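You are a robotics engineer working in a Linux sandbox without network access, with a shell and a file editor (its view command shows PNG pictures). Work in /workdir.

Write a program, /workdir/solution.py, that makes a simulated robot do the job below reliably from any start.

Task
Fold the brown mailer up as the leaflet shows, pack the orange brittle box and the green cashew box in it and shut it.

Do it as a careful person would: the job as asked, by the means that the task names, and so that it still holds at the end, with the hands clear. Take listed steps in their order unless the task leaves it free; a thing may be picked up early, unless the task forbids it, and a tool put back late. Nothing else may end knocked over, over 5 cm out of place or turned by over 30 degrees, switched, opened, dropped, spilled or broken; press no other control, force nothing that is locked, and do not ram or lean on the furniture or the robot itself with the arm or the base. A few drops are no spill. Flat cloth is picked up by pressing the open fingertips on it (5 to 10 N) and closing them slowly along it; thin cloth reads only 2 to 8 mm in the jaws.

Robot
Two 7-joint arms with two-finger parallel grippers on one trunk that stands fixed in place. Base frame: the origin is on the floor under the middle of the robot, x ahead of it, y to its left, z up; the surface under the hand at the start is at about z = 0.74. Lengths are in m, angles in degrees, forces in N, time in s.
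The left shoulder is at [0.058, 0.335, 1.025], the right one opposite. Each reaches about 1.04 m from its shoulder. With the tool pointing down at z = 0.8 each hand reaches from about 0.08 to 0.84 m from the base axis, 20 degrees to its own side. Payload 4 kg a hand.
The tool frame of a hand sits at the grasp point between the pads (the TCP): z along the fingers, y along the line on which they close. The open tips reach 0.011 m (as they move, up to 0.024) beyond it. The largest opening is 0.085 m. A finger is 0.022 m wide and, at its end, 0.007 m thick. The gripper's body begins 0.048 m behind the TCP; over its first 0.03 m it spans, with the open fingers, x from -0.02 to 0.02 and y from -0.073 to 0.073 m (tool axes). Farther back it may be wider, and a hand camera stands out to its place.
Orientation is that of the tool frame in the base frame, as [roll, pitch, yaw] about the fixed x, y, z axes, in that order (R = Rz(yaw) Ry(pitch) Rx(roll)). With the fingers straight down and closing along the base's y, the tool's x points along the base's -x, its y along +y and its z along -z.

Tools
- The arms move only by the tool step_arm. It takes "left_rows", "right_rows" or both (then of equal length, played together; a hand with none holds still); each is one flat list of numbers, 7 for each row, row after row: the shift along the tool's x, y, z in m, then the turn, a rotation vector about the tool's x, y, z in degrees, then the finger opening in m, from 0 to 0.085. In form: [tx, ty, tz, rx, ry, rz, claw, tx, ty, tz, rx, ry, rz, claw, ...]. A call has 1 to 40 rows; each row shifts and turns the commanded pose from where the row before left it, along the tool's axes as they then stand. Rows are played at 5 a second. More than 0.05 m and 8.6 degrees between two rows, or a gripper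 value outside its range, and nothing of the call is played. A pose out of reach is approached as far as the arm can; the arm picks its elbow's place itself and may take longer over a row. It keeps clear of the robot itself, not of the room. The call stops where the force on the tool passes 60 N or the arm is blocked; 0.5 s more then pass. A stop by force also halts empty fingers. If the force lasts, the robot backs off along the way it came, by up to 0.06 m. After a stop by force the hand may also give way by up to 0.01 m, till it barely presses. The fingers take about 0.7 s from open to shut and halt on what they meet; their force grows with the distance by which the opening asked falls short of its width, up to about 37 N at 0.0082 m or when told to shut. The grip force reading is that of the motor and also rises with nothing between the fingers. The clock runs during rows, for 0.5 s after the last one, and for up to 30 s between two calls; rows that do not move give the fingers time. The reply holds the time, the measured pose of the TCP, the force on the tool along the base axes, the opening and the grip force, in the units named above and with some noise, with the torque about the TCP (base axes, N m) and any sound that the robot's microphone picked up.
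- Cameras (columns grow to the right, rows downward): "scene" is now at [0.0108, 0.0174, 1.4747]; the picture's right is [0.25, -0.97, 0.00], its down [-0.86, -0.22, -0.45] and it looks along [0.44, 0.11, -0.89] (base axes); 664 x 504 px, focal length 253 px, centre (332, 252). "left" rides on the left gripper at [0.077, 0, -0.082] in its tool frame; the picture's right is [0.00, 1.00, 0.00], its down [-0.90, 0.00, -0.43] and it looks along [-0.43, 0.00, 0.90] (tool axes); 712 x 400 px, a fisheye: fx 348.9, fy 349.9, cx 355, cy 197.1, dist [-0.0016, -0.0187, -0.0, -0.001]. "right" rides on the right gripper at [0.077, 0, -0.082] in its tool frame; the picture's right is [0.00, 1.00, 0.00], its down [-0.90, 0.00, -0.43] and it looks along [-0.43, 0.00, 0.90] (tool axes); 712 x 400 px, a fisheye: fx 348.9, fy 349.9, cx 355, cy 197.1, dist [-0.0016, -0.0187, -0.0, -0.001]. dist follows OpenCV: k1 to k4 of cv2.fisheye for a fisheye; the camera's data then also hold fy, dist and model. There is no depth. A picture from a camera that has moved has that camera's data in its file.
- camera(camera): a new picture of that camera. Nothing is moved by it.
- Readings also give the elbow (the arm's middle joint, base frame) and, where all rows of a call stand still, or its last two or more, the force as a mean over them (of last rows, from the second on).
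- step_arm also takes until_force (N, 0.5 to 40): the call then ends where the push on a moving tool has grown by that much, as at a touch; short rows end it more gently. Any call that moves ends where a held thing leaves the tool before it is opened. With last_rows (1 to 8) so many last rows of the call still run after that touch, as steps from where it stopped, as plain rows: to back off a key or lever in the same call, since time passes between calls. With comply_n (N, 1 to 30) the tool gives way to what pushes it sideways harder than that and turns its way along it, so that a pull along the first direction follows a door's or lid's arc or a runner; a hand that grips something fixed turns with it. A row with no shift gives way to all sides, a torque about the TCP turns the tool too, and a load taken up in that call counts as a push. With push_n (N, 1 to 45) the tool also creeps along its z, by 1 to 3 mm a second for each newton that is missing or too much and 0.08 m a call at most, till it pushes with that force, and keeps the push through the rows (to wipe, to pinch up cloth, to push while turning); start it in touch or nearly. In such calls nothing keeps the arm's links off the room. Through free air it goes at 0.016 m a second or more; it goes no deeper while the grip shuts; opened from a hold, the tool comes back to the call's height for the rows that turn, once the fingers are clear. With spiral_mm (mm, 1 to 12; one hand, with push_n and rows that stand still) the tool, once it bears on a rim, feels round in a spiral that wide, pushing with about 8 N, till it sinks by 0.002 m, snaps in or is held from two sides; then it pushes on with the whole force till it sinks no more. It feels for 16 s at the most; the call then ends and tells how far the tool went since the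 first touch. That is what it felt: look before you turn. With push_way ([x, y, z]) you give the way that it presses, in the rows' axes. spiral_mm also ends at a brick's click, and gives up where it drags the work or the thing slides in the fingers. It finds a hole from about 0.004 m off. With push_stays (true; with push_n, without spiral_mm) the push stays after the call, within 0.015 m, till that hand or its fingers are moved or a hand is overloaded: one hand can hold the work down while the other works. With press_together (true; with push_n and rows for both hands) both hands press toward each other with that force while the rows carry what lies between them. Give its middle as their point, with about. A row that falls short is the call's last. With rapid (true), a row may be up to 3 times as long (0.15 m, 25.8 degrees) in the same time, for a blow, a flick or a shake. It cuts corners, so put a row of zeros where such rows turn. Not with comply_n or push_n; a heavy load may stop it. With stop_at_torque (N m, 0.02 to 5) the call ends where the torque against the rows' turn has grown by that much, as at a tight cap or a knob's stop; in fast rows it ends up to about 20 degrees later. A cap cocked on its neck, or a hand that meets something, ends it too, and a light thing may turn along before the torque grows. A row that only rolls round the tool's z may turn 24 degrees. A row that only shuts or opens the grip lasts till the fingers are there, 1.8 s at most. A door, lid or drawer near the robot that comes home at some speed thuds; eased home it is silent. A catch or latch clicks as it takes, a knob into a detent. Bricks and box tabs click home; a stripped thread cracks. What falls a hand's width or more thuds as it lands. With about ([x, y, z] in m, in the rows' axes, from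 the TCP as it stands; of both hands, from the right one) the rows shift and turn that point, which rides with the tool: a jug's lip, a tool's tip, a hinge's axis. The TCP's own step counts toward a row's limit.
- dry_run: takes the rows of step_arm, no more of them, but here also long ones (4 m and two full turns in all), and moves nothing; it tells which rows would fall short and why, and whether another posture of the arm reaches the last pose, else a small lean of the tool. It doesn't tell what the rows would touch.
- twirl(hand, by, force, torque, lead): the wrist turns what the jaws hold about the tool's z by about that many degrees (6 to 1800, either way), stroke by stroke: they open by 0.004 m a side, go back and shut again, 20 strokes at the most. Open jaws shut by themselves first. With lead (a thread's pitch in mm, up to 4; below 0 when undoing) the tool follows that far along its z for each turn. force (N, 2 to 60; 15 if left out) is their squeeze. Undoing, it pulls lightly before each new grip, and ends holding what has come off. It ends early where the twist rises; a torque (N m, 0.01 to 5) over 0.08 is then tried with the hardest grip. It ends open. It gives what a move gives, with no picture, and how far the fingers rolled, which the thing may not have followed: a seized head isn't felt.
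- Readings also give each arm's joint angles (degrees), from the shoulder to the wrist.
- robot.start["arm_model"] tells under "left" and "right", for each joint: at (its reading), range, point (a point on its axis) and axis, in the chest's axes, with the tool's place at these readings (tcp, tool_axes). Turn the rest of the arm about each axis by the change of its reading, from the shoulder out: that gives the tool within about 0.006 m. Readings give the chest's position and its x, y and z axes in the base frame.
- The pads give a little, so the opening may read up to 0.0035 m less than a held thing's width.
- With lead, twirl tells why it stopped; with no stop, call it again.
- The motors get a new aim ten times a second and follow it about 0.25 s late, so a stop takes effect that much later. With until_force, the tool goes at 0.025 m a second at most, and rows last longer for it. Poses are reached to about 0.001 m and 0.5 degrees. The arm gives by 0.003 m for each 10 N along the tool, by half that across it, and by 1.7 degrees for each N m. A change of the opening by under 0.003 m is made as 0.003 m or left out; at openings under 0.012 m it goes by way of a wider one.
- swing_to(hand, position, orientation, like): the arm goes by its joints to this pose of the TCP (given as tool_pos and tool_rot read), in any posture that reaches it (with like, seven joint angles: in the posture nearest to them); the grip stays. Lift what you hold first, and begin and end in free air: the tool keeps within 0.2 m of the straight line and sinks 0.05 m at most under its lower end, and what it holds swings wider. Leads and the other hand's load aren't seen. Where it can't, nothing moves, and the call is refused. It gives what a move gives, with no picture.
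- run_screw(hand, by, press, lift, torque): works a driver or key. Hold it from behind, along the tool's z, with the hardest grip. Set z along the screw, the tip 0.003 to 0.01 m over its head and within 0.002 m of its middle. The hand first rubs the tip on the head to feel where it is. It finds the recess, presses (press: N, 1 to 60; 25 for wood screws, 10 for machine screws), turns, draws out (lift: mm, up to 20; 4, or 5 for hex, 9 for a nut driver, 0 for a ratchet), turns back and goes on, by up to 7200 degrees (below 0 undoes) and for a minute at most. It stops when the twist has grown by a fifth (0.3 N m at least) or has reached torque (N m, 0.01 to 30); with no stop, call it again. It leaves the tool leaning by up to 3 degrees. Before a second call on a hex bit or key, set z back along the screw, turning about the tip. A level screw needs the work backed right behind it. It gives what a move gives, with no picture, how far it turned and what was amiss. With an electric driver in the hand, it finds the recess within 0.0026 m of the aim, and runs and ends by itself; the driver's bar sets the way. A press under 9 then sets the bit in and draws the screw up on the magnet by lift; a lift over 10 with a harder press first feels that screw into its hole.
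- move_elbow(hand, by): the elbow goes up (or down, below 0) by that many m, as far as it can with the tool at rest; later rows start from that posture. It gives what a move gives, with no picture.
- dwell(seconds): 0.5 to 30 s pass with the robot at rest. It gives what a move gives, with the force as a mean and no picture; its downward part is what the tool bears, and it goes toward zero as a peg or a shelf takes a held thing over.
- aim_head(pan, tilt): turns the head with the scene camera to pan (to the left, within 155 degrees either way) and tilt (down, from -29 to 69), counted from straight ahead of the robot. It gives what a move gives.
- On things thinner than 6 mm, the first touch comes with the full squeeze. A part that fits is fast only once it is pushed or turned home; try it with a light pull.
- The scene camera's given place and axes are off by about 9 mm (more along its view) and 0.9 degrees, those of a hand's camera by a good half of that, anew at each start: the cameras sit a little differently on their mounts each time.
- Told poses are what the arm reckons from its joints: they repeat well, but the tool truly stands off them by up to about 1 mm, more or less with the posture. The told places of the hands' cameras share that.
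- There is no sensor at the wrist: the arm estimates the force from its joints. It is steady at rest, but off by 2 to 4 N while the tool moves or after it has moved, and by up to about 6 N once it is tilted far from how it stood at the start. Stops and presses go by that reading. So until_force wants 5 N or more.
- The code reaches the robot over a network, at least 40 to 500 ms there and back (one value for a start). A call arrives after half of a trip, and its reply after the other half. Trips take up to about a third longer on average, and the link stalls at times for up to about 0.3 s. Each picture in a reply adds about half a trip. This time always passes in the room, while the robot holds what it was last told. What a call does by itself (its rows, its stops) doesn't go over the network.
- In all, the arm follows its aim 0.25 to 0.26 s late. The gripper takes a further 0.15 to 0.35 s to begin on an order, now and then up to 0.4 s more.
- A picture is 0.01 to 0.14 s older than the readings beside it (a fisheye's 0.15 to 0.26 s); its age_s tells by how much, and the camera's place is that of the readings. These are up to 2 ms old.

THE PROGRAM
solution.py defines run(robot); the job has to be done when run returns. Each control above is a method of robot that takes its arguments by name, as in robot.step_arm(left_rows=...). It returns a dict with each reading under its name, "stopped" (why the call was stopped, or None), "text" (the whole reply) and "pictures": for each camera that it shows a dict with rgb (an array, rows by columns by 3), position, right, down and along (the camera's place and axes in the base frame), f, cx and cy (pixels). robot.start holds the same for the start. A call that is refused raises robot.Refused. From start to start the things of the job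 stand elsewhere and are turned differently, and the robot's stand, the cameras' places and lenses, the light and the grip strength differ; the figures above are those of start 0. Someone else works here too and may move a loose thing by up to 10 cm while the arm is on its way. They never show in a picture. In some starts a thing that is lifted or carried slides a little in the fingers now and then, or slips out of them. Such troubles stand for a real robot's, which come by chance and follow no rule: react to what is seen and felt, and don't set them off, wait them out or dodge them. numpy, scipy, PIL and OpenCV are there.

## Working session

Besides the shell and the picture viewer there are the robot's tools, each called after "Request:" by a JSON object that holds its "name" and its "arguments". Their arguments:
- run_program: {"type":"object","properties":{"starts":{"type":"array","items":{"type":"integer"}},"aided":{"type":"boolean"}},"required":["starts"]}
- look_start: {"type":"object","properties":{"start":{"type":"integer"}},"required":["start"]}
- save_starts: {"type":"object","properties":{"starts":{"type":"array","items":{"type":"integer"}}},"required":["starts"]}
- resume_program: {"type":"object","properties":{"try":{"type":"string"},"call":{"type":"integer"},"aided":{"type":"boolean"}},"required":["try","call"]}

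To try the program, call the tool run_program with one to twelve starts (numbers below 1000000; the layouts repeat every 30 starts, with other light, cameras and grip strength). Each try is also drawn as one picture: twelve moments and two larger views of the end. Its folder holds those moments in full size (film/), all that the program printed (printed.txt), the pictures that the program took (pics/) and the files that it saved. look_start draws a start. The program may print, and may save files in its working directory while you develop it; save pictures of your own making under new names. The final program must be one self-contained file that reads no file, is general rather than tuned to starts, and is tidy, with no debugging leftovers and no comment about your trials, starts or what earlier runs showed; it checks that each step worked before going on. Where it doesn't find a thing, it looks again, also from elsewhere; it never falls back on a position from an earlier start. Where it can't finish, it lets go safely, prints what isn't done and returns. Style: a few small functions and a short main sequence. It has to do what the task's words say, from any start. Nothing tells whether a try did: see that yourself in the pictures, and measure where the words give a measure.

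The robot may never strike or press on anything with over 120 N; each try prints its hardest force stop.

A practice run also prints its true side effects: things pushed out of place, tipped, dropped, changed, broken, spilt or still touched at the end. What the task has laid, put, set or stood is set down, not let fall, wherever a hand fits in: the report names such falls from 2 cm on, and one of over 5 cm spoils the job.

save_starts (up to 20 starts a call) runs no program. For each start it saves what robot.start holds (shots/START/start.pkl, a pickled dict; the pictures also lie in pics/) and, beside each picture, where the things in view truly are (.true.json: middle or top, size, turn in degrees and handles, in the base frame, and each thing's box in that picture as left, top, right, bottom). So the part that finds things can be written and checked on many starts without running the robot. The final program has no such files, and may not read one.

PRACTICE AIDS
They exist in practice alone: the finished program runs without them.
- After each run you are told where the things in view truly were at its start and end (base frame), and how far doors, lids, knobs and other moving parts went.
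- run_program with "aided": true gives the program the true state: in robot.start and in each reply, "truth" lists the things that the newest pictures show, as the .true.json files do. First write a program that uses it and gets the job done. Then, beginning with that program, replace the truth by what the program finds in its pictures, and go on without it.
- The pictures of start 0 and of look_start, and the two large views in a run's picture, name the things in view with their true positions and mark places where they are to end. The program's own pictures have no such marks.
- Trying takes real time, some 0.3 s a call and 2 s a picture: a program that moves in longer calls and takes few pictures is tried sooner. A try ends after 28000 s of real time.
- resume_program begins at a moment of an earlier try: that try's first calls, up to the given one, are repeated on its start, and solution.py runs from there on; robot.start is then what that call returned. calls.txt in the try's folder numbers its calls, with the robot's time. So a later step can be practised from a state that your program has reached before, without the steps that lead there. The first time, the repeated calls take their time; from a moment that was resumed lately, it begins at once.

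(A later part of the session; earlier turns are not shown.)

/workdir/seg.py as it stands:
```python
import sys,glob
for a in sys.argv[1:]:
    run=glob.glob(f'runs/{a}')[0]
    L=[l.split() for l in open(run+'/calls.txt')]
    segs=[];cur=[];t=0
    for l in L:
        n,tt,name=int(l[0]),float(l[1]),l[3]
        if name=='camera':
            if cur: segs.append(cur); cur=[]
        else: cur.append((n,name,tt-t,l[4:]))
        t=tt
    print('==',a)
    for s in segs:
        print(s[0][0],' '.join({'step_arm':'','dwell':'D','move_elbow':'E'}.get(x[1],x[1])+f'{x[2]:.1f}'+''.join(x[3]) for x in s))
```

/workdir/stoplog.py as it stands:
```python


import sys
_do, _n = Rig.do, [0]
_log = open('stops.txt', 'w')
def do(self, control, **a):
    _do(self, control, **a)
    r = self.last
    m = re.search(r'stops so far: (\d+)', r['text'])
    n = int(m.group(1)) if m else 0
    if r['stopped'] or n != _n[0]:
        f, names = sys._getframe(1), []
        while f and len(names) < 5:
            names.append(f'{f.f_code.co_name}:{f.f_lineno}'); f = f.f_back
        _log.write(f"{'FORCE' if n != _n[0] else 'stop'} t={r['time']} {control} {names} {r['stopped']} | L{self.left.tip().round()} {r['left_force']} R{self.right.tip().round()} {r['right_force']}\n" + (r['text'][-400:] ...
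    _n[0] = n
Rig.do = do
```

Request:
{"name": "run_program", "arguments": {"starts": [113,142,127,133,114,135,136,137], "aided": false}}

```text
start 113: the program ran to its end; ended at 857 s after 338 calls; force stops 1, the hardest at 60 N; side effects: none; picture: runs/070_start113/film.png
truly, at the start (base frame, m): brown mailer middle [0.422, -0.135, 0.741], turned 162.0 degrees; orange brittle box middle [0.416, 0.128, 0.749], turned -28.0 degrees; brown mailer inside top [0.421, -0.139, 0.743], turned 162.0 degrees; green cashew box middle [0.499, 0.299, 0.75], turned -126.0 degrees; leaflet middle [0.684, 0.27, 0.873], turned -90.0 degrees; brown mailer left back ear middle [0.515, -0.262, 0.741], turned to 0.0 degrees (shut 90.0, open 0.0); brown mailer back wall middle [0.393, -0.223, 0.741], turned to -0.0 degrees (shut 90.0, open 0.0); brown mailer left lid wing middle [0.474, -0.347, 0.741], turned to 0.0 degrees (shut 90.0, open 0.0); brown mailer left outer wall middle [0.55, -0.177, 0.741], turned to 0.0 degrees (shut 90.0, open 0.0); brown mailer left wall top middle [0.584, -0.188, 0.741], turned to 0.0 degrees (shut 90.0, open 0.0); brown mailer lid middle [0.365, -0.31, 0.741], turned to -0.0 degrees (shut 90.0, open 0.0); brown mailer left inner wall middle [0.616, -0.198, 0.741], turned to 0.0 degrees (shut 90.0, open 0.0); brown mailer left front ear middle [0.572, -0.087, 0.741], turned to -0.0 degrees (shut 90.0, open 0.0); brown mailer tuck flap middle [0.338, -0.394, 0.741], turned to -0.0 degrees (shut 90.0, open 0.0); brown mailer front wall middle [0.451, -0.047, 0.741], turned to 0.0 degrees (shut 90.0, open 0.0); brown mailer right back ear middle [0.273, -0.182, 0.741], turned to 0.0 degrees (shut 90.0, open 0.0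)
truly, at the end (base frame, m): brown mailer left wall top middle [0.432, -0.122, 0.805], turned to 89.4 degrees (shut 90.0, open 0.0); brown mailer right wall top middle [0.438, -0.322, 0.804], turned to 91.3 degrees (shut 90.0, open 0.0); brown mailer left outer wall middle [0.432, -0.119, 0.773], turned to 89.6 degrees (shut 90.0, open 0.0); brown mailer left lid wing middle [0.433, -0.131, 0.779], turned to 91.2 degrees (shut 90.0, open 0.0); brown mailer left inner wall middle [0.432, -0.126, 0.774], turned to 89.9 degrees (shut 90.0, open 0.0); brown mailer right outer wall middle [0.438, -0.326, 0.773], turned to 89.6 degrees (shut 90.0, open 0.0); brown mailer right lid wing middle [0.438, -0.314, 0.779], turned to 90.6 degrees (shut 90.0, open 0.0); brown mailer right inner wall middle [0.438, -0.318, 0.773], turned to 88.0 degrees (shut 90.0, open 0.0); brown mailer lid middle [0.435, -0.222, 0.802], turned to 91.0 degrees (shut 90.0, open 0.0); brown mailer front wall middle [0.373, -0.224, 0.773], turned to 89.2 degrees (shut 90.0, open 0.0); brown mailer tuck flap middle [0.376, -0.224, 0.772], turned to 88.6 degrees (shut 90.0, open 0.0); brown mailer back wall middle [0.496, -0.22, 0.773], turned to 91.2 degrees (shut 90.0, open 0.0); leaflet middle [0.684, 0.27, 0.873], turned -90.0 degrees
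truly, parts that move: brown mailer left back ear turns from 90 (shut) to 0 (open) degrees: 0 at the start, -7.4 to 148.7 on the way, 89.6 at the end; brown mailer back wall turns from 90 (shut) to 0 (open) degrees: -0 at the start, -0 to 139.5 on the way, 91.2 at the end; brown mailer left lid wing turns from 90 (shut) to 0 (open) degrees: 0 at the start, -1.8 to 153.4 on the way, 91.2 at the end; brown mailer left outer wall turns from 90 (shut) to 0 (open) degrees: 0 at the start, 0 to 90.5 on the way, 89.6 at the end; brown mailer left wall top turns from 90 (shut) to 0 (open) degrees: 0 at the start, 0 to 91.1 on the way, 89.4 at the end; brown mailer lid turns from 90 (shut) to 0 (open) degrees: -0 at the start, -6.9 to 91 on the way, 91 at the end; brown mailer left inner wall turns from 90 (shut) to 0 (open) degrees: 0 at the start, 0 to 132.6 on the way, 89.9 at the end; brown mailer left front ear turns from 90 (shut) to 0 (open) degrees: -0 at the start, -0 to 148.9 on the way, 89.5 at the end
The mailer is folded, packed and shut.

start 142: the program ran to its end; ended at 809 s after 310 calls; force stops 0; side effects: none; picture: runs/070_start142/film.png
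truly, at the start (base frame, m): brown mailer middle [0.516, -0.159, 0.741], turned 18.0 degrees; orange brittle box middle [0.336, 0.266, 0.749], turned 96.0 degrees; brown mailer inside top [0.515, -0.155, 0.743], turned 18.0 degrees; green cashew box middle [0.57, 0.163, 0.75], turned -101.0 degrees; brown mailer front wall middle [0.545, -0.247, 0.741], turned to 0.0 degrees (shut 90.0, open 0.0); brown mailer left front ear middle [0.424, -0.286, 0.741], turned to -0.0 degrees (shut 90.0, open 0.0); brown mailer left outer wall middle [0.388, -0.201, 0.741], turned to 0.0 degrees (shut 90.0, open 0.0); brown mailer tuck flap middle [0.431, 0.1, 0.741], turned to -0.0 degrees (shut 90.0, open 0.0); brown mailer left wall top middle [0.355, -0.212, 0.741], turned to 0.0 degrees (shut 90.0, open 0.0); brown mailer back wall middle [0.487, -0.07, 0.741], turned to -0.0 degrees (shut 90.0, open 0.0); brown mailer left inner wall middle [0.322, -0.223, 0.741], turned to 0.0 degrees (shut 90.0, open 0.0); brown mailer left back ear middle [0.366, -0.112, 0.741], turned to 0.0 degrees (shut 90.0, open 0.0); brown mailer lid middle [0.458, 0.016, 0.741], turned to -0.0 degrees (shut 90.0, open 0.0); brown mailer right front ear middle [0.666, -0.206, 0.741], turned to -0.0 degrees (shut 90.0, open 0.0); brown mailer right outer wall middle [0.644, -0.117, 0.741], turned to 0.0 degrees (shut 90.0, open 0.0); brown mailer right lid wing middle [0.568, 0.053, 0.741], turned to 0.0 degrees (shut 90.0, open 0.0)
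truly, at the end (base frame, m): brown mailer middle [0.503, -0.226, 0.741], turned -90.0 degrees; orange brittle box middle [0.336, 0.266, 0.749], turned 96.0 degrees; brown mailer inside top [0.507, -0.226, 0.743], turned -90.0 degrees; green cashew box middle [0.57, 0.163, 0.75], turned -101.0 degrees; brown mailer right inner wall middle [0.502, -0.375, 0.784], turned to 77.9 degrees (shut 90.0, open 0.0); brown mailer left front ear middle [0.464, -0.117, 0.775], turned to 72.2 degrees (shut 90.0, open 0.0); brown mailer right front ear middle [0.464, -0.326, 0.775], turned to 89.2 degrees (shut 90.0, open 0.0); brown mailer right wall top middle [0.502, -0.393, 0.757], turned to 40.2 degrees (shut 90.0, open 0.0); brown mailer left inner wall middle [0.504, -0.022, 0.743], turned to -0.0 degrees (shut 90.0, open 0.0); brown mailer left wall top middle [0.504, -0.056, 0.742], turned to 0.3 degrees (shut 90.0, open 0.0); brown mailer right outer wall middle [0.503, -0.36, 0.748], turned to 11.8 degrees (shut 90.0, open 0.0); brown mailer left outer wall middle [0.504, -0.091, 0.742], turned to 0.7 degrees (shut 90.0, open 0.0); brown mailer right lid wing middle [0.588, -0.342, 0.863], turned to -1.1 degrees (shut 90.0, open 0.0); brown mailer left lid wing middle [0.589, -0.111, 0.863], turned to -0.9 degrees (shut 90.0, open 0.0); brown mailer right back ear middle [0.543, -0.328, 0.776], turned to 86.7 degrees (shut 90.0, open 0.0); brown mailer left back ear middle [0.544, -0.122, 0.776], turned to 82.1 degrees (shut 90.0, open 0.0)
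truly, parts that move: brown mailer front wall turns from 90 (shut) to 0 (open) degrees: 0 at the start, -0.1 to 136.7 on the way, 81.5 at the end; brown mailer left front ear turns from 90 (shut) to 0 (open) degrees: -0 at the start, -4.2 to 150.3 on the way, 72.2 at the end; brown mailer left outer wall turns from 90 (shut) to 0 (open) degrees: 0 at the start, 0 to 1 on the way, 0.7 at the end; brown mailer tuck flap turns from 90 (shut) to 0 (open) degrees: -0 at the start, -0 to 0.3 on the way, 0.2 at the end; brown mailer left wall top turns from 90 (shut) to 0 (open) degrees: 0 at the start, 0 to 0.6 on the way, 0.3 at the end; brown mailer back wall turns from 90 (shut) to 0 (open) degrees: -0 at the start, -0.1 to 138.3 on the way, 91.1 at the end; brown mailer left inner wall turns from 90 (shut) to 0 (open) degrees: 0 at the start, 0 to 0 on the way, -0 at the end; brown mailer left back ear turns from 90 (shut) to 0 (open) degrees: 0 at the start, -5.6 to 146.6 on the way, 82.1 at the end
Stopped: right side wall failed five times. Not done: right side wall, left side lifted, left side wall, orange box, green box, tuck flap, right wing, left wing, lid tucked in, lid pressed home.

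start 127: the program ran to its end; ended at 774 s after 302 calls; force stops 0; side effects: none; picture: runs/070_start127/film.png
truly, at the start (base frame, m): brown mailer middle [0.353, -0.099, 0.741], turned -113.0 degrees; orange brittle box middle [0.509, 0.119, 0.749], turned -47.0 degrees; brown mailer inside top [0.356, -0.1, 0.743], turned -113.0 degrees; green cashew box middle [0.44, 0.295, 0.75], turned 10.0 degrees; leaflet middle [0.684, 0.27, 0.873], turned -90.0 degrees; brown mailer lid middle [0.523, -0.169, 0.741], turned to -0.0 degrees (shut 90.0, open 0.0); brown mailer right lid wing middle [0.48, -0.276, 0.741], turned to 0.0 degrees (shut 90.0, open 0.0); brown mailer back wall middle [0.439, -0.134, 0.741], turned to -0.0 degrees (shut 90.0, open 0.0); brown mailer tuck flap middle [0.604, -0.203, 0.741], turned to -0.0 degrees (shut 90.0, open 0.0); brown mailer right back ear middle [0.389, -0.251, 0.741], turned to 0.0 degrees (shut 90.0, open 0.0); brown mailer left inner wall middle [0.431, 0.09, 0.741], turned to 0.0 degrees (shut 90.0, open 0.0); brown mailer left lid wing middle [0.568, -0.063, 0.741], turned to 0.0 degrees (shut 90.0, open 0.0); brown mailer left wall top middle [0.418, 0.058, 0.741], turned to 0.0 degrees (shut 90.0, open 0.0); brown mailer left back ear middle [0.486, -0.016, 0.741], turned to 0.0 degrees (shut 90.0, open 0.0); brown mailer right outer wall middle [0.301, -0.223, 0.741], turned to 0.0 degrees (shut 90.0, open 0.0); brown mailer left outer wall middle [0.404, 0.026, 0.741], turned to 0.0 degrees (shut 90.0, open 0.0)
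truly, at the end (base frame, m): brown mailer right wall top middle [0.439, -0.328, 0.805], turned to 90.0 degrees (shut 90.0, open 0.0); brown mailer left wall top middle [0.434, -0.128, 0.804], turned to 92.7 degrees (shut 90.0, open 0.0); brown mailer right outer wall middle [0.439, -0.332, 0.773], turned to 89.6 degrees (shut 90.0, open 0.0); brown mailer right lid wing middle [0.439, -0.319, 0.779], turned to 92.2 degrees (shut 90.0, open 0.0); brown mailer left outer wall middle [0.434, -0.125, 0.773], turned to 89.6 degrees (shut 90.0, open 0.0); brown mailer right inner wall middle [0.439, -0.325, 0.774], turned to 89.4 degrees (shut 90.0, open 0.0); brown mailer left lid wing middle [0.434, -0.136, 0.779], turned to 89.2 degrees (shut 90.0, open 0.0); brown mailer left inner wall middle [0.434, -0.132, 0.773], turned to 86.7 degrees (shut 90.0, open 0.0); brown mailer lid middle [0.437, -0.228, 0.802], turned to 91.0 degrees (shut 90.0, open 0.0); brown mailer front wall middle [0.374, -0.23, 0.773], turned to 89.2 degrees (shut 90.0, open 0.0); brown mailer tuck flap middle [0.377, -0.23, 0.772], turned to 88.6 degrees (shut 90.0, open 0.0); brown mailer back wall middle [0.497, -0.227, 0.773], turned to 91.2 degrees (shut 90.0, open 0.0); leaflet middle [0.684, 0.27, 0.873], turned -90.0 degrees
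truly, parts that move: brown mailer lid turns from 90 (shut) to 0 (open) degrees: -0 at the start, -3.4 to 91 on the way, 91 at the end; brown mailer right lid wing turns from 90 (shut) to 0 (open) degrees: 0 at the start, 0 to 156.9 on the way, 92.2 at the end; brown mailer back wall turns from 90 (shut) to 0 (open) degrees: -0 at the start, -0 to 138.6 on the way, 91.2 at the end; brown mailer tuck flap turns from 90 (shut) to 0 (open) degrees: -0 at the start, -0 to 131.6 on the way, 88.6 at the end; brown mailer right back ear turns from 90 (shut) to 0 (open) degrees: 0 at the start, -6.7 to 146 on the way, 89.6 at the end; brown mailer left inner wall turns from 90 (shut) to 0 (open) degrees: 0 at the start, 0 to 109.9 on the way, 86.7 at the end; brown mailer left lid wing turns from 90 (shut) to 0 (open) degrees: 0 at the start, -2.6 to 150.4 on the way, 89.2 at the end; brown mailer left wall top turns from 90 (shut) to 0 (open) degrees: 0 at the start, 0 to 97.9 on the way, 92.7 at the end
The mailer is folded, packed and shut.

start 133: the program ran to its end; ended at 791 s after 295 calls; force stops 1, the hardest at 60 N; side effects: none; picture: runs/070_start133/film.png
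truly, at the start (base frame, m): brown mailer middle [0.442, -0.097, 0.741], turned -108.0 degrees; orange brittle box middle [0.347, 0.228, 0.749], turned -19.0 degrees; brown mailer inside top [0.446, -0.099, 0.743], turned -108.0 degrees; green cashew box middle [0.466, 0.253, 0.75], turned 66.0 degrees; brown mailer right back ear middle [0.49, -0.247, 0.741], turned to 0.0 degrees (shut 90.0, open 0.0); brown mailer back wall middle [0.531, -0.126, 0.741], turned to 0.0 degrees (shut 90.0, open 0.0); brown mailer right lid wing middle [0.583, -0.264, 0.741], turned to 0.0 degrees (shut 90.0, open 0.0); brown mailer right outer wall middle [0.4, -0.226, 0.741], turned to 0.0 degrees (shut 90.0, open 0.0); brown mailer right wall top middle [0.39, -0.259, 0.741], turned to 0.0 degrees (shut 90.0, open 0.0); brown mailer lid middle [0.617, -0.154, 0.741], turned to 0.0 degrees (shut 90.0, open 0.0); brown mailer right inner wall middle [0.379, -0.292, 0.741], turned to 0.0 degrees (shut 90.0, open 0.0); leaflet middle [0.662, 0.272, 0.873], turned -91.0 degrees; brown mailer right front ear middle [0.316, -0.19, 0.741], turned to 0.0 degrees (shut 90.0, open 0.0); brown mailer tuck flap middle [0.701, -0.181, 0.742], turned to 0.0 degrees (shut 90.0, open 0.0); brown mailer front wall middle [0.354, -0.069, 0.742], turned to 0.0 degrees (shut 90.0, open 0.0); brown mailer left back ear middle [0.568, -0.004, 0.742], turned to 0.0 degrees (shut 90.0, open 0.0)
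truly, at the end (base frame, m): brown mailer left wall top middle [0.437, -0.123, 0.805], turned to 88.9 degrees (shut 90.0, open 0.0); brown mailer right wall top middle [0.438, -0.323, 0.804], turned to 91.0 degrees (shut 90.0, open 0.0); brown mailer left outer wall middle [0.437, -0.12, 0.773], turned to 89.6 degrees (shut 90.0, open 0.0); brown mailer right outer wall middle [0.438, -0.327, 0.773], turned to 89.6 degrees (shut 90.0, open 0.0); brown mailer left lid wing middle [0.438, -0.132, 0.779], turned to 92.1 degrees (shut 90.0, open 0.0); brown mailer left inner wall middle [0.437, -0.127, 0.774], turned to 90.5 degrees (shut 90.0, open 0.0); brown mailer right lid wing middle [0.438, -0.314, 0.779], turned to 91.7 degrees (shut 90.0, open 0.0); brown mailer right inner wall middle [0.438, -0.319, 0.773], turned to 88.4 degrees (shut 90.0, open 0.0); brown mailer lid middle [0.438, -0.223, 0.802], turned to 90.9 degrees (shut 90.0, open 0.0); brown mailer front wall middle [0.376, -0.223, 0.773], turned to 89.2 degrees (shut 90.0, open 0.0); brown mailer tuck flap middle [0.379, -0.223, 0.772], turned to 88.7 degrees (shut 90.0, open 0.0); brown mailer back wall middle [0.499, -0.223, 0.773], turned to 91.2 degrees (shut 90.0, open 0.0); leaflet middle [0.662, 0.272, 0.873], turned -91.0 degrees
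truly, parts that move: brown mailer right back ear turns from 90 (shut) to 0 (open) degrees: 0 at the start, -7.3 to 147.9 on the way, 89.6 at the end; brown mailer back wall turns from 90 (shut) to 0 (open) degrees: 0 at the start, 0 to 139 on the way, 91.2 at the end; brown mailer right lid wing turns from 90 (shut) to 0 (open) degrees: 0 at the start, 0 to 154.5 on the way, 91.7 at the end; brown mailer right outer wall turns from 90 (shut) to 0 (open) degrees: 0 at the start, -3.9 to 90.5 on the way, 89.6 at the end; brown mailer right wall top turns from 90 (shut) to 0 (open) degrees: 0 at the start, -0.1 to 94.3 on the way, 91 at the end; brown mailer lid turns from 90 (shut) to 0 (open) degrees: 0 at the start, -7.3 to 90.9 on the way, 90.9 at the end; brown mailer right inner wall turns from 90 (shut) to 0 (open) degrees: 0 at the start, 0 to 134.2 on the way, 88.4 at the end; brown mailer right front ear turns from 90 (shut) to 0 (open) degrees: 0 at the start, -0.9 to 148.3 on the way, 89.6 at the end
The mailer is folded, packed and shut.

start 114: the program ran to its end; ended at 755 s after 305 calls; force stops 0; side effects: none; picture: runs/070_start114/film.png
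truly, at the start (base frame, m): brown mailer middle [0.528, -0.094, 0.741], turned -112.0 degrees; orange brittle box middle [0.496, 0.387, 0.749], turned -10.0 degrees; brown mailer inside top [0.532, -0.096, 0.743], turned -112.0 degrees; green cashew box middle [0.6, 0.251, 0.75], turned 49.0 degrees; brown mailer back wall middle [0.615, -0.128, 0.741], turned to -0.0 degrees (shut 90.0, open 0.0); brown mailer right outer wall middle [0.479, -0.22, 0.741], turned to 0.0 degrees (shut 90.0, open 0.0); brown mailer front wall middle [0.442, -0.06, 0.741], turned to 0.0 degrees (shut 90.0, open 0.0); brown mailer right back ear middle [0.567, -0.246, 0.741], turned to 0.0 degrees (shut 90.0, open 0.0); brown mailer right wall top middle [0.466, -0.252, 0.741], turned to 0.0 degrees (shut 90.0, open 0.0); brown mailer right front ear middle [0.396, -0.179, 0.741], turned to -0.0 degrees (shut 90.0, open 0.0); brown mailer right inner wall middle [0.454, -0.284, 0.741], turned to 0.0 degrees (shut 90.0, open 0.0); brown mailer left front ear middle [0.49, 0.058, 0.741], turned to -0.0 degrees (shut 90.0, open 0.0); brown mailer left inner wall middle [0.603, 0.096, 0.741], turned to 0.0 degrees (shut 90.0, open 0.0); brown mailer left outer wall middle [0.578, 0.031, 0.741], turned to 0.0 degrees (shut 90.0, open 0.0); brown mailer lid middle [0.7, -0.162, 0.741], turned to -0.0 degrees (shut 90.0, open 0.0); brown mailer left back ear middle [0.661, -0.009, 0.741], turned to 0.0 degrees (shut 90.0, open 0.0)
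truly, at the end (base frame, m): brown mailer left wall top middle [0.435, -0.124, 0.804], turned to 92.6 degrees (shut 90.0, open 0.0); brown mailer right wall top middle [0.44, -0.324, 0.804], turned to 90.7 degrees (shut 90.0, open 0.0); brown mailer left outer wall middle [0.435, -0.12, 0.773], turned to 89.6 degrees (shut 90.0, open 0.0); brown mailer left lid wing middle [0.436, -0.132, 0.779], turned to 91.4 degrees (shut 90.0, open 0.0); brown mailer right outer wall middle [0.44, -0.327, 0.773], turned to 89.6 degrees (shut 90.0, open 0.0); brown mailer left inner wall middle [0.436, -0.127, 0.773], turned to 86.7 degrees (shut 90.0, open 0.0); brown mailer right lid wing middle [0.44, -0.316, 0.779], turned to 90.2 degrees (shut 90.0, open 0.0); brown mailer right inner wall middle [0.44, -0.32, 0.773], turned to 88.6 degrees (shut 90.0, open 0.0); brown mailer lid middle [0.438, -0.224, 0.802], turned to 91.0 degrees (shut 90.0, open 0.0); brown mailer front wall middle [0.376, -0.225, 0.773], turned to 89.2 degrees (shut 90.0, open 0.0); brown mailer tuck flap middle [0.379, -0.225, 0.772], turned to 88.6 degrees (shut 90.0, open 0.0); brown mailer back wall middle [0.499, -0.222, 0.773], turned to 91.2 degrees (shut 90.0, open 0.0)
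truly, parts that move: brown mailer back wall turns from 90 (shut) to 0 (open) degrees: -0 at the start, -0 to 139.5 on the way, 91.2 at the end; brown mailer right outer wall turns from 90 (shut) to 0 (open) degrees: 0 at the start, 0 to 90.5 on the way, 89.6 at the end; brown mailer front wall turns from 90 (shut) to 0 (open) degrees: 0 at the start, 0 to 136.3 on the way, 89.2 at the end; brown mailer right back ear turns from 90 (shut) to 0 (open) degrees: 0 at the start, -8.9 to 147.1 on the way, 89.6 at the end; brown mailer right wall top turns from 90 (shut) to 0 (open) degrees: 0 at the start, -0.1 to 94.3 on the way, 90.7 at the end; brown mailer right front ear turns from 90 (shut) to 0 (open) degrees: -0 at the start, -3.3 to 148.6 on the way, 89.6 at the end; brown mailer right inner wall turns from 90 (shut) to 0 (open) degrees: 0 at the start, 0 to 131.5 on the way, 88.6 at the end; brown mailer left front ear turns from 90 (shut) to 0 (open) degrees: -0 at the start, -3.4 to 150.3 on the way, 89.5 at the end
The mailer is folded, packed and shut.

start 135: the program ran to its end; ended at 760 s after 296 calls; force stops 0; side effects: none; picture: runs/070_start135/film.png
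truly, at the start (base frame, m): brown mailer middle [0.459, -0.171, 0.741], turned -81.0 degrees; orange brittle box middle [0.357, 0.13, 0.749], turned -4.0 degrees; brown mailer inside top [0.463, -0.171, 0.743], turned -81.0 degrees; green cashew box middle [0.447, 0.323, 0.75], turned 160.0 degrees; leaflet middle [0.656, 0.264, 0.873], turned -85.0 degrees; brown mailer right outer wall middle [0.482, -0.304, 0.741], turned to 0.0 degrees (shut 90.0, open 0.0); brown mailer right back ear middle [0.571, -0.282, 0.741], turned to 0.0 degrees (shut 90.0, open 0.0); brown mailer back wall middle [0.551, -0.156, 0.741], turned to -0.0 degrees (shut 90.0, open 0.0); brown mailer right wall top middle [0.487, -0.339, 0.741], turned to 0.0 degrees (shut 90.0, open 0.0); brown mailer right front ear middle [0.39, -0.312, 0.741], turned to -0.0 degrees (shut 90.0, open 0.0); brown mailer front wall middle [0.368, -0.186, 0.741], turned to 0.0 degrees (shut 90.0, open 0.0); brown mailer right inner wall middle [0.493, -0.373, 0.741], turned to 0.0 degrees (shut 90.0, open 0.0); brown mailer right lid wing middle [0.661, -0.255, 0.741], turned to 0.0 degrees (shut 90.0, open 0.0); brown mailer lid middle [0.641, -0.141, 0.741], turned to -0.0 degrees (shut 90.0, open 0.0); brown mailer left inner wall middle [0.426, 0.03, 0.741], turned to 0.0 degrees (shut 90.0, open 0.0); brown mailer left outer wall middle [0.437, -0.038, 0.741], turned to 0.0 degrees (shut 90.0, open 0.0)
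truly, at the end (base frame, m): brown mailer left wall top middle [0.435, -0.125, 0.805], turned to 89.8 degrees (shut 90.0, open 0.0); brown mailer right wall top middle [0.441, -0.326, 0.804], turned to 91.0 degrees (shut 90.0, open 0.0); brown mailer left outer wall middle [0.435, -0.122, 0.773], turned to 89.6 degrees (shut 90.0, open 0.0); brown mailer right outer wall middle [0.441, -0.329, 0.773], turned to 89.6 degrees (shut 90.0, open 0.0); brown mailer left lid wing middle [0.435, -0.134, 0.779], turned to 91.1 degrees (shut 90.0, open 0.0); brown mailer right lid wing middle [0.441, -0.317, 0.779], turned to 91.6 degrees (shut 90.0, open 0.0); brown mailer left inner wall middle [0.435, -0.129, 0.774], turned to 89.6 degrees (shut 90.0, open 0.0); brown mailer right inner wall middle [0.441, -0.322, 0.773], turned to 88.4 degrees (shut 90.0, open 0.0); brown mailer lid middle [0.438, -0.226, 0.802], turned to 91.0 degrees (shut 90.0, open 0.0); brown mailer front wall middle [0.376, -0.227, 0.773], turned to 89.2 degrees (shut 90.0, open 0.0); brown mailer tuck flap middle [0.379, -0.227, 0.772], turned to 88.6 degrees (shut 90.0, open 0.0); brown mailer back wall middle [0.499, -0.224, 0.773], turned to 91.2 degrees (shut 90.0, open 0.0); leaflet middle [0.656, 0.264, 0.873], turned -85.0 degrees
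truly, parts that move: brown mailer right outer wall turns from 90 (shut) to 0 (open) degrees: 0 at the start, -3.9 to 90.5 on the way, 89.6 at the end; brown mailer right back ear turns from 90 (shut) to 0 (open) degrees: 0 at the start, -7.5 to 147.3 on the way, 89.6 at the end; brown mailer back wall turns from 90 (shut) to 0 (open) degrees: -0 at the start, -0 to 139 on the way, 91.2 at the end; brown mailer right wall top turns from 90 (shut) to 0 (open) degrees: 0 at the start, 0 to 94.3 on the way, 91 at the end; brown mailer right front ear turns from 90 (shut) to 0 (open) degrees: -0 at the start, -3.2 to 150.2 on the way, 89.6 at the end; brown mailer front wall turns from 90 (shut) to 0 (open) degrees: 0 at the start, 0 to 136.2 on the way, 89.2 at the end; brown mailer right inner wall turns from 90 (shut) to 0 (open) degrees: 0 at the start, 0 to 122.5 on the way, 88.4 at the end; brown mailer right lid wing turns from 90 (shut) to 0 (open) degrees: 0 at the start, 0 to 154.6 on the way, 91.6 at the end
The mailer is folded, packed and shut.

start 136: the program ran to its end; ended at 835 s after 324 calls; force stops 0; side effects: none; picture: runs/070_start136/film.png
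truly, at the start (base frame, m): brown mailer middle [0.345, -0.081, 0.741], turned -84.0 degrees; orange brittle box middle [0.345, 0.354, 0.749], turned -118.0 degrees; brown mailer inside top [0.349, -0.081, 0.743], turned -84.0 degrees; green cashew box middle [0.313, 0.214, 0.75], turned 9.0 degrees; leaflet middle [0.664, 0.3, 0.873], turned -92.0 degrees; brown mailer back wall middle [0.437, -0.071, 0.741], turned to -0.0 degrees (shut 90.0, open 0.0); brown mailer lid middle [0.528, -0.061, 0.741], turned to -0.0 degrees (shut 90.0, open 0.0); brown mailer right back ear middle [0.45, -0.197, 0.741], turned to 0.0 degrees (shut 90.0, open 0.0); brown mailer right lid wing middle [0.542, -0.175, 0.741], turned to 0.0 degrees (shut 90.0, open 0.0); brown mailer left back ear middle [0.422, 0.056, 0.741], turned to 0.0 degrees (shut 90.0, open 0.0); brown mailer right outer wall middle [0.36, -0.215, 0.741], turned to 0.0 degrees (shut 90.0, open 0.0); brown mailer left lid wing middle [0.516, 0.054, 0.741], turned to 0.0 degrees (shut 90.0, open 0.0); brown mailer tuck flap middle [0.615, -0.051, 0.741], turned to -0.0 degrees (shut 90.0, open 0.0); brown mailer right wall top middle [0.363, -0.25, 0.741], turned to 0.0 degrees (shut 90.0, open 0.0); brown mailer left outer wall middle [0.33, 0.053, 0.741], turned to 0.0 degrees (shut 90.0, open 0.0); brown mailer front wall middle [0.252, -0.091, 0.741], turned to 0.0 degrees (shut 90.0, open 0.0)
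truly, at the end (base frame, m): brown mailer right wall top middle [0.44, -0.327, 0.805], turned to 89.8 degrees (shut 90.0, open 0.0); brown mailer left wall top middle [0.436, -0.126, 0.804], turned to 92.4 degrees (shut 90.0, open 0.0); brown mailer left outer wall middle [0.436, -0.123, 0.773], turned to 89.6 degrees (shut 90.0, open 0.0); brown mailer right outer wall middle [0.441, -0.33, 0.773], turned to 89.6 degrees (shut 90.0, open 0.0); brown mailer right lid wing middle [0.441, -0.318, 0.779], turned to 91.2 degrees (shut 90.0, open 0.0); brown mailer left lid wing middle [0.437, -0.136, 0.779], turned to 92.2 degrees (shut 90.0, open 0.0); brown mailer right inner wall middle [0.44, -0.323, 0.774], turned to 89.6 degrees (shut 90.0, open 0.0); brown mailer left inner wall middle [0.436, -0.13, 0.773], turned to 86.9 degrees (shut 90.0, open 0.0); brown mailer lid middle [0.439, -0.227, 0.802], turned to 91.0 degrees (shut 90.0, open 0.0); brown mailer front wall middle [0.376, -0.228, 0.773], turned to 89.2 degrees (shut 90.0, open 0.0); brown mailer tuck flap middle [0.379, -0.228, 0.772], turned to 88.6 degrees (shut 90.0, open 0.0); brown mailer back wall middle [0.499, -0.225, 0.773], turned to 91.2 degrees (shut 90.0, open 0.0); leaflet middle [0.664, 0.3, 0.873], turned -92.0 degrees
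truly, parts that move: brown mailer back wall turns from 90 (shut) to 0 (open) degrees: -0 at the start, -0 to 138.6 on the way, 91.2 at the end; brown mailer lid turns from 90 (shut) to 0 (open) degrees: -0 at the start, -3.3 to 91 on the way, 91 at the end; brown mailer right back ear turns from 90 (shut) to 0 (open) degrees: 0 at the start, -6.7 to 145.5 on the way, 89.6 at the end; brown mailer right lid wing turns from 90 (shut) to 0 (open) degrees: 0 at the start, 0 to 155 on the way, 91.2 at the end; brown mailer left back ear turns from 90 (shut) to 0 (open) degrees: 0 at the start, -6.1 to 146.1 on the way, 89.6 at the end; brown mailer right outer wall turns from 90 (shut) to 0 (open) degrees: 0 at the start, -3.8 to 90.5 on the way, 89.6 at the end; brown mailer left lid wing turns from 90 (shut) to 0 (open) degrees: 0 at the start, -0.4 to 155.5 on the way, 92.2 at the end; brown mailer tuck flap turns from 90 (shut) to 0 (open) degrees: -0 at the start, -0 to 128.3 on the way, 88.6 at the end
green box: the left hand does not hold the green box any more
The mailer is folded, packed and shut.

start 137: the program ran to its end; ended at 720 s after 297 calls; force stops 0; side effects: none; picture: runs/070_start137/film.png
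truly, at the start (base frame, m): brown mailer middle [0.338, -0.07, 0.741], turned -98.0 degrees; orange brittle box middle [0.314, 0.244, 0.749], turned 150.0 degrees; brown mailer inside top [0.341, -0.07, 0.743], turned -98.0 degrees; green cashew box middle [0.496, 0.147, 0.75], turned -83.0 degrees; brown mailer right lid wing middle [0.505, -0.209, 0.741], turned to 0.0 degrees (shut 90.0, open 0.0); brown mailer lid middle [0.52, -0.095, 0.741], turned to -0.0 degrees (shut 90.0, open 0.0); brown mailer right back ear middle [0.411, -0.208, 0.741], turned to 0.0 degrees (shut 90.0, open 0.0); brown mailer tuck flap middle [0.607, -0.107, 0.741], turned to -0.0 degrees (shut 90.0, open 0.0); brown mailer back wall middle [0.43, -0.082, 0.741], turned to -0.0 degrees (shut 90.0, open 0.0); brown mailer right outer wall middle [0.319, -0.203, 0.741], turned to 0.0 degrees (shut 90.0, open 0.0); brown mailer left lid wing middle [0.537, 0.019, 0.741], turned to 0.0 degrees (shut 90.0, open 0.0); leaflet middle [0.676, 0.316, 0.873], turned -90.0 degrees; brown mailer right wall top middle [0.314, -0.238, 0.741], turned to 0.0 degrees (shut 90.0, open 0.0); brown mailer right inner wall middle [0.309, -0.272, 0.741], turned to 0.0 degrees (shut 90.0, open 0.0); brown mailer left back ear middle [0.446, 0.044, 0.741], turned to 0.0 degrees (shut 90.0, open 0.0); brown mailer left inner wall middle [0.366, 0.133, 0.741], turned to 0.0 degrees (shut 90.0, open 0.0)
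truly, at the end (base frame, m): brown mailer left wall top middle [0.439, -0.124, 0.804], turned to 93.0 degrees (shut 90.0, open 0.0); brown mailer right wall top middle [0.441, -0.324, 0.804], turned to 90.9 degrees (shut 90.0, open 0.0); brown mailer left outer wall middle [0.439, -0.12, 0.773], turned to 89.6 degrees (shut 90.0, open 0.0); brown mailer right outer wall middle [0.441, -0.327, 0.773], turned to 89.6 degrees (shut 90.0, open 0.0); brown mailer left lid wing middle [0.44, -0.132, 0.779], turned to 90.2 degrees (shut 90.0, open 0.0); brown mailer left inner wall middle [0.439, -0.127, 0.773], turned to 86.4 degrees (shut 90.0, open 0.0); brown mailer right lid wing middle [0.442, -0.315, 0.779], turned to 91.9 degrees (shut 90.0, open 0.0); brown mailer right inner wall middle [0.441, -0.32, 0.773], turned to 88.5 degrees (shut 90.0, open 0.0); brown mailer lid middle [0.441, -0.224, 0.802], turned to 91.0 degrees (shut 90.0, open 0.0); brown mailer front wall middle [0.378, -0.224, 0.773], turned to 89.2 degrees (shut 90.0, open 0.0); brown mailer tuck flap middle [0.381, -0.224, 0.772], turned to 88.6 degrees (shut 90.0, open 0.0); brown mailer back wall middle [0.501, -0.223, 0.773], turned to 91.2 degrees (shut 90.0, open 0.0); leaflet middle [0.676, 0.316, 0.873], turned -90.0 degrees
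truly, parts that move: brown mailer right lid wing turns from 90 (shut) to 0 (open) degrees: 0 at the start, 0 to 155.8 on the way, 91.9 at the end; brown mailer lid turns from 90 (shut) to 0 (open) degrees: -0 at the start, -5.1 to 91 on the way, 91 at the end; brown mailer right back ear turns from 90 (shut) to 0 (open) degrees: 0 at the start, -7.2 to 147.1 on the way, 89.6 at the end; brown mailer tuck flap turns from 90 (shut) to 0 (open) degrees: -0 at the start, -0 to 129.6 on the way, 88.6 at the end; brown mailer back wall turns from 90 (shut) to 0 (open) degrees: -0 at the start, -0 to 138.9 on the way, 91.2 at the end; brown mailer right outer wall turns from 90 (shut) to 0 (open) degrees: 0 at the start, -4.1 to 90.5 on the way, 89.6 at the end; brown mailer left lid wing turns from 90 (shut) to 0 (open) degrees: 0 at the start, -1.3 to 152.3 on the way, 90.2 at the end; brown mailer right wall top turns from 90 (shut) to 0 (open) degrees: 0 at the start, -0.1 to 94.3 on the way, 90.9 at the end
The mailer is folded, packed and shut.
```

```bash
cd /workdir; for d in runs/070_*; do echo == $d; cut -c1-330 $d/stops.txt; done; python3 seg.py 070_start142 | tail -22 | cut -c1-170
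```

```text
== runs/070_start113
FORCE t=243.5 step_arm ['play:391', 'move:358', 'crease:550', 'fold_front_wall:601', 'attempt:931'] stopped in row 40 (left hand): the force on the tool passed its limit at 60 N (the readings are from after the stop); the commanded pose is now the measured one | L[-10.  14.   6.] [-1.3, -0.5, 3.6] R[ 30. -43.  53.] [-0.2, 0.1, 0
stop t=451.4 step_arm ['play:391', 'move:358', 'press:669', 'roll_side:678', 'fold_side:691'] stopped in row 5 (right hand): the held thing left the tool; the commanded pose is now the measured one | L[-99.   1.  59.] [0.2, 2.8, 1.0] R[101.  30.  15.] [-0.6, 1.6, -0.2]
stop t=459.2 step_arm ['play:391', 'move:358', 'fold_side:692', 'attempt:931', 'run:946'] stopped in row 2 (left hand): the held thing left the tool; the commanded pose is now the measured one | L[-99. -14.  89.] [1.2, 0.8, -1.1] R[99. 31. 90.] [0.0, 0.8, -1.8]
stop t=548.3 step_arm ['play:391', 'move:358', 'press:669', 'roll_side:678', 'fold_side:695'] stopped in row 10 (left hand): the held thing left the tool; the commanded pose is now the measured one | L[-101.   31.   11.] [-0.5, 1.9, 2.6] R[99.  1. 43.] [0.3, 1.6, -0.5]
== runs/070_start114
stop t=370.2 step_arm ['play:391', 'move:358', 'fold_side:692', 'attempt:931', 'run:946'] stopped in row 2 (left hand): the held thing left the tool; the commanded pose is now the measured one | L[-101.  -15.   90.] [1.0, -0.1, -0.9] R[99. 30. 90.] [0.9, -1.6, -2.4]
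stop t=451.5 step_arm ['play:391', 'move:358', 'press:669', 'roll_side:678', 'fold_side:695'] stopped in row 4 (left hand): the held thing left the tool; the commanded pose is now the measured one | L[-100.   28.   15.] [0.9, 0.3, -0.6] R[100.   0.  43.] [0.4, -0.1, -1.1]
== runs/070_start127
== runs/070_start133
FORCE t=182.5 step_arm ['play:391', 'move:358', 'crease:550', 'fold_front_wall:601', 'attempt:931'] stopped in row 40 (left hand): the force on the tool passed its limit at 60 N (the readings are from after the stop); the commanded pose is now the measured one | L[-11.  15.   5.] [1.2, 0.6, 4.8] R[ 30. -43.  53.] [-1.6, 0.0, 1.0
stop t=377.7 step_arm ['play:391', 'move:358', 'fold_side:692', 'attempt:931', 'run:946'] stopped in row 2 (left hand): the held thing left the tool; the commanded pose is now the measured one | L[-100.  -15.   89.] [-0.9, 2.5, 1.6] R[99. 30. 89.] [2.3, 0.6, 0.4]
== runs/070_start135
stop t=337.5 step_arm ['play:391', 'move:358', 'pinch_ears:652', 'fold_side:690', 'attempt:931'] stopped in row 9 (left hand): the held thing left the tool; the commanded pose is now the measured one | L[-98.   0.  59.] [0.5, 0.4, 3.1] R[191. -78. 141.] [0.8, 0.1, -0.8]
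stop t=365.8 step_arm ['play:391', 'move:358', 'fold_side:692', 'attempt:931', 'run:946'] stopped in row 2 (left hand): the held thing left the tool; the commanded pose is now the measured one | L[-99. -15.  88.] [0.1, -0.3, -1.1] R[99. 30. 90.] [0.0, -0.6, 0.7]
== runs/070_start136
stop t=384.5 step_arm ['play:391', 'move:358', 'press:669', 'roll_side:678', 'fold_side:691'] stopped in row 6 (right hand): the held thing left the tool; the commanded pose is now the measured one | L[-98.  -2.  57.] [-1.8, 1.2, 1.9] R[100.  26.  14.] [-2.0, -1.0, 1.7]
stop t=397.6 step_arm ['play:391', 'move:358', 'fold_side:692', 'attempt:931', 'run:946'] stopped in row 2 (left hand): the held thing left the tool; the commanded pose is now the measured one | L[-100.  -15.   87.] [-0.7, 0.0, -1.6] R[100.  30.  89.] [-2.5, -1.4, -1.0]
stop t=483.1 step_arm ['play:391', 'move:358', 'press:669', 'roll_side:677', 'fold_side:695'] stopped in row 7 (left hand): the held thing left the tool; the commanded pose is now the measured one | L[-99.  29.  21.] [-1.4, 1.7, 1.0] R[100.   1.  44.] [0.7, -0.4, -0.5]
stop t=543.5 step_arm ['play:391', 'move:358', 'carry:842', 'put:848', 'pack:868'] stopped in row 8 (left hand): the held thing left the tool; the commanded pose is now the measured one | L[-57.   0.  75.] [-1.4, -0.3, 0.5] R[186. -26. 140.] [-2.4, -1.0, -0.7]
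stop t=565.2 step_arm ['play:391', 'move:358', 'slide_carton:800', 'pack:878', 'attempt:931'] stopped in row 3 (left hand): the force on the tool changed by as much as was asked; the commanded pose now lies on the row's line, as far along as the tool got | L[-130.   -1.   20.] [-0.5, 1.2, 1.5] R[185. -25. 140.] [-1.9, -1.5, -0.5
== runs/070_start137
stop t=433.4 step_arm ['play:391', 'move:358', 'press:669', 'roll_side:677', 'fold_side:695'] stopped in row 7 (left hand): the held thing left the tool; the commanded pose is now the measured one | L[-101.   29.   25.] [0.2, -3.3, 4.6] R[100.   0.  45.] [1.1, 0.0, 0.4]
== runs/070_start142
stop t=452.3 step_arm ['play:391', 'move:358', 'pinch_ears:652', 'fold_side:690', 'attempt:931'] stopped in row 9 (left hand): the held thing left the tool; the commanded pose is now the measured one | L[-98.   0.  59.] [0.6, 2.8, 3.8] R[193. -81. 140.] [1.7, -0.9, 0.2]
stop t=501.7 step_arm ['play:391', 'move:358', 'fold_side:692', 'attempt:931', 'run:946'] stopped in row 2 (left hand): the held thing left the tool; the commanded pose is now the measured one | L[-100.  -15.   88.] [-1.3, 2.9, -2.7] R[99. 30. 89.] [0.5, -1.5, 0.2]
stop t=544.4 step_arm ['play:391', 'move:358', 'press:669', 'roll_side:683', 'fold_side:691'] stopped in row 2 (right hand): the held thing left the tool; the commanded pose is now the measured one | L[-97.   2.  60.] [-0.1, 1.7, 2.2] R[99. 32. 11.] [0.3, 0.2, 0.8]
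stop t=575.0 step_arm ['play:391', 'move:358', 'fold_side:692', 'attempt:931', 'run:946'] stopped in row 2 (left hand): the held thing left the tool; the commanded pose is now the measured one | L[-101.  -15.   87.] [-1.4, 0.6, -1.6] R[100.  30.  90.] [-0.7, -1.2, -1.1]
stop t=651.5 step_arm ['play:391', 'move:358', 'fold_side:692', 'attempt:931', 'run:946'] stopped in row 2 (left hand): the held thing left the tool; the commanded pose is now the measured one | L[-100.  -15.   90.] [-1.1, 2.6, -0.8] R[99. 30. 89.] [-0.3, -2.2, -1.6]
stop t=723.5 step_arm ['play:391', 'move:358', 'fold_side:692', 'attempt:931', 'run:946'] stopped in row 2 (left hand): the held thing left the tool; the commanded pose is now the measured one | L[-100.  -15.   90.] [-2.3, 1.6, -1.4] R[99. 29. 90.] [1.5, -1.0, -0.1]
stop t=795.8 step_arm ['play:391', 'move:358', 'fold_side:692', 'attempt:931', 'run:946'] stopped in row 2 (left hand): the held thing left the tool; the commanded pose is now the measured one | L[-100.  -16.   90.] [-0.2, 2.8, 0.4] R[99. 29. 90.] [3.5, -3.3, 0.6]
21 4.0 5.6 2.8
27 3.8 4.7 1.8
33 3.4 4.7 2.0
39 3.0 3.3 2.0
45 3.3 3.2 1.9
51 3.2 3.3 1.9
57 2.6
61 6.3
64 7.0
68 2.6 1.3 6.6 2.9 2.2 3.3 2.8 3.9 3.6 2.8 1.3 7.2
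83 3.6 1.3 6.8 8.9 3.5 D10.9 1.8 3.0 6.6
95 2.9 1.3 2.3 2.8 2.3 3.2 2.8 2.6 2.8 2.7 1.3 2.6
110 3.4 1.4 2.7 9.0 2.9 D10.9 1.6 2.8
121 3.5 1.2 2.5 5.0 D10.8 1.7 1.0 2.3 4.9 D10.8 1.7 1.8 2.7
137 3.9 1.2 2.6 4.8 D11.1 1.8 1.1 2.4 4.9 D10.8 1.7 1.0 2.5
153 E2.6 2.0 3.4 2.1
160 3.1 1.2 2.1 2.6 2.8 2.5 5.0 2.7
171 4.6 2.0 28.0 1.3 1.9 1.1 1.1 1.9 4.2 3.9 3.3 2.8 2.8 1.8 2.3 3.6 2.3 3.1 2.8 3.5 2.3 2.2 1.2 1.0 3.4
199 4.6 2.0 4.6 1.3 1.1 1.0 1.9 4.3 3.8 3.3 2.3 2.8 1.9 1.9 1.7 3.2 2.3 7.5 2.5 3.2 6.6 2.4 1.2 1.1 3.4
227 4.6 2.0 4.5 1.3 1.1 1.2 1.8 4.2 4.0 3.3 2.2 2.9 2.3 2.3 7.4 2.4 7.4 2.4 3.0 6.7 2.3 1.3 1.0 3.5
254 4.6 2.1 9.4 1.3 1.0 1.2 1.8 4.2 3.9 3.2 2.4 2.9 1.8 2.2 2.9 2.1 7.5 2.4 3.0 2.6 2.2 1.4 1.1 3.5
281 4.7 2.0 4.4 1.4 1.1 1.0 1.9 4.3 3.9 3.4 2.5 2.8 2.4 2.2 7.5 2.3 3.2 2.2 2.9 6.7 2.2 1.3 1.2 3.5
```

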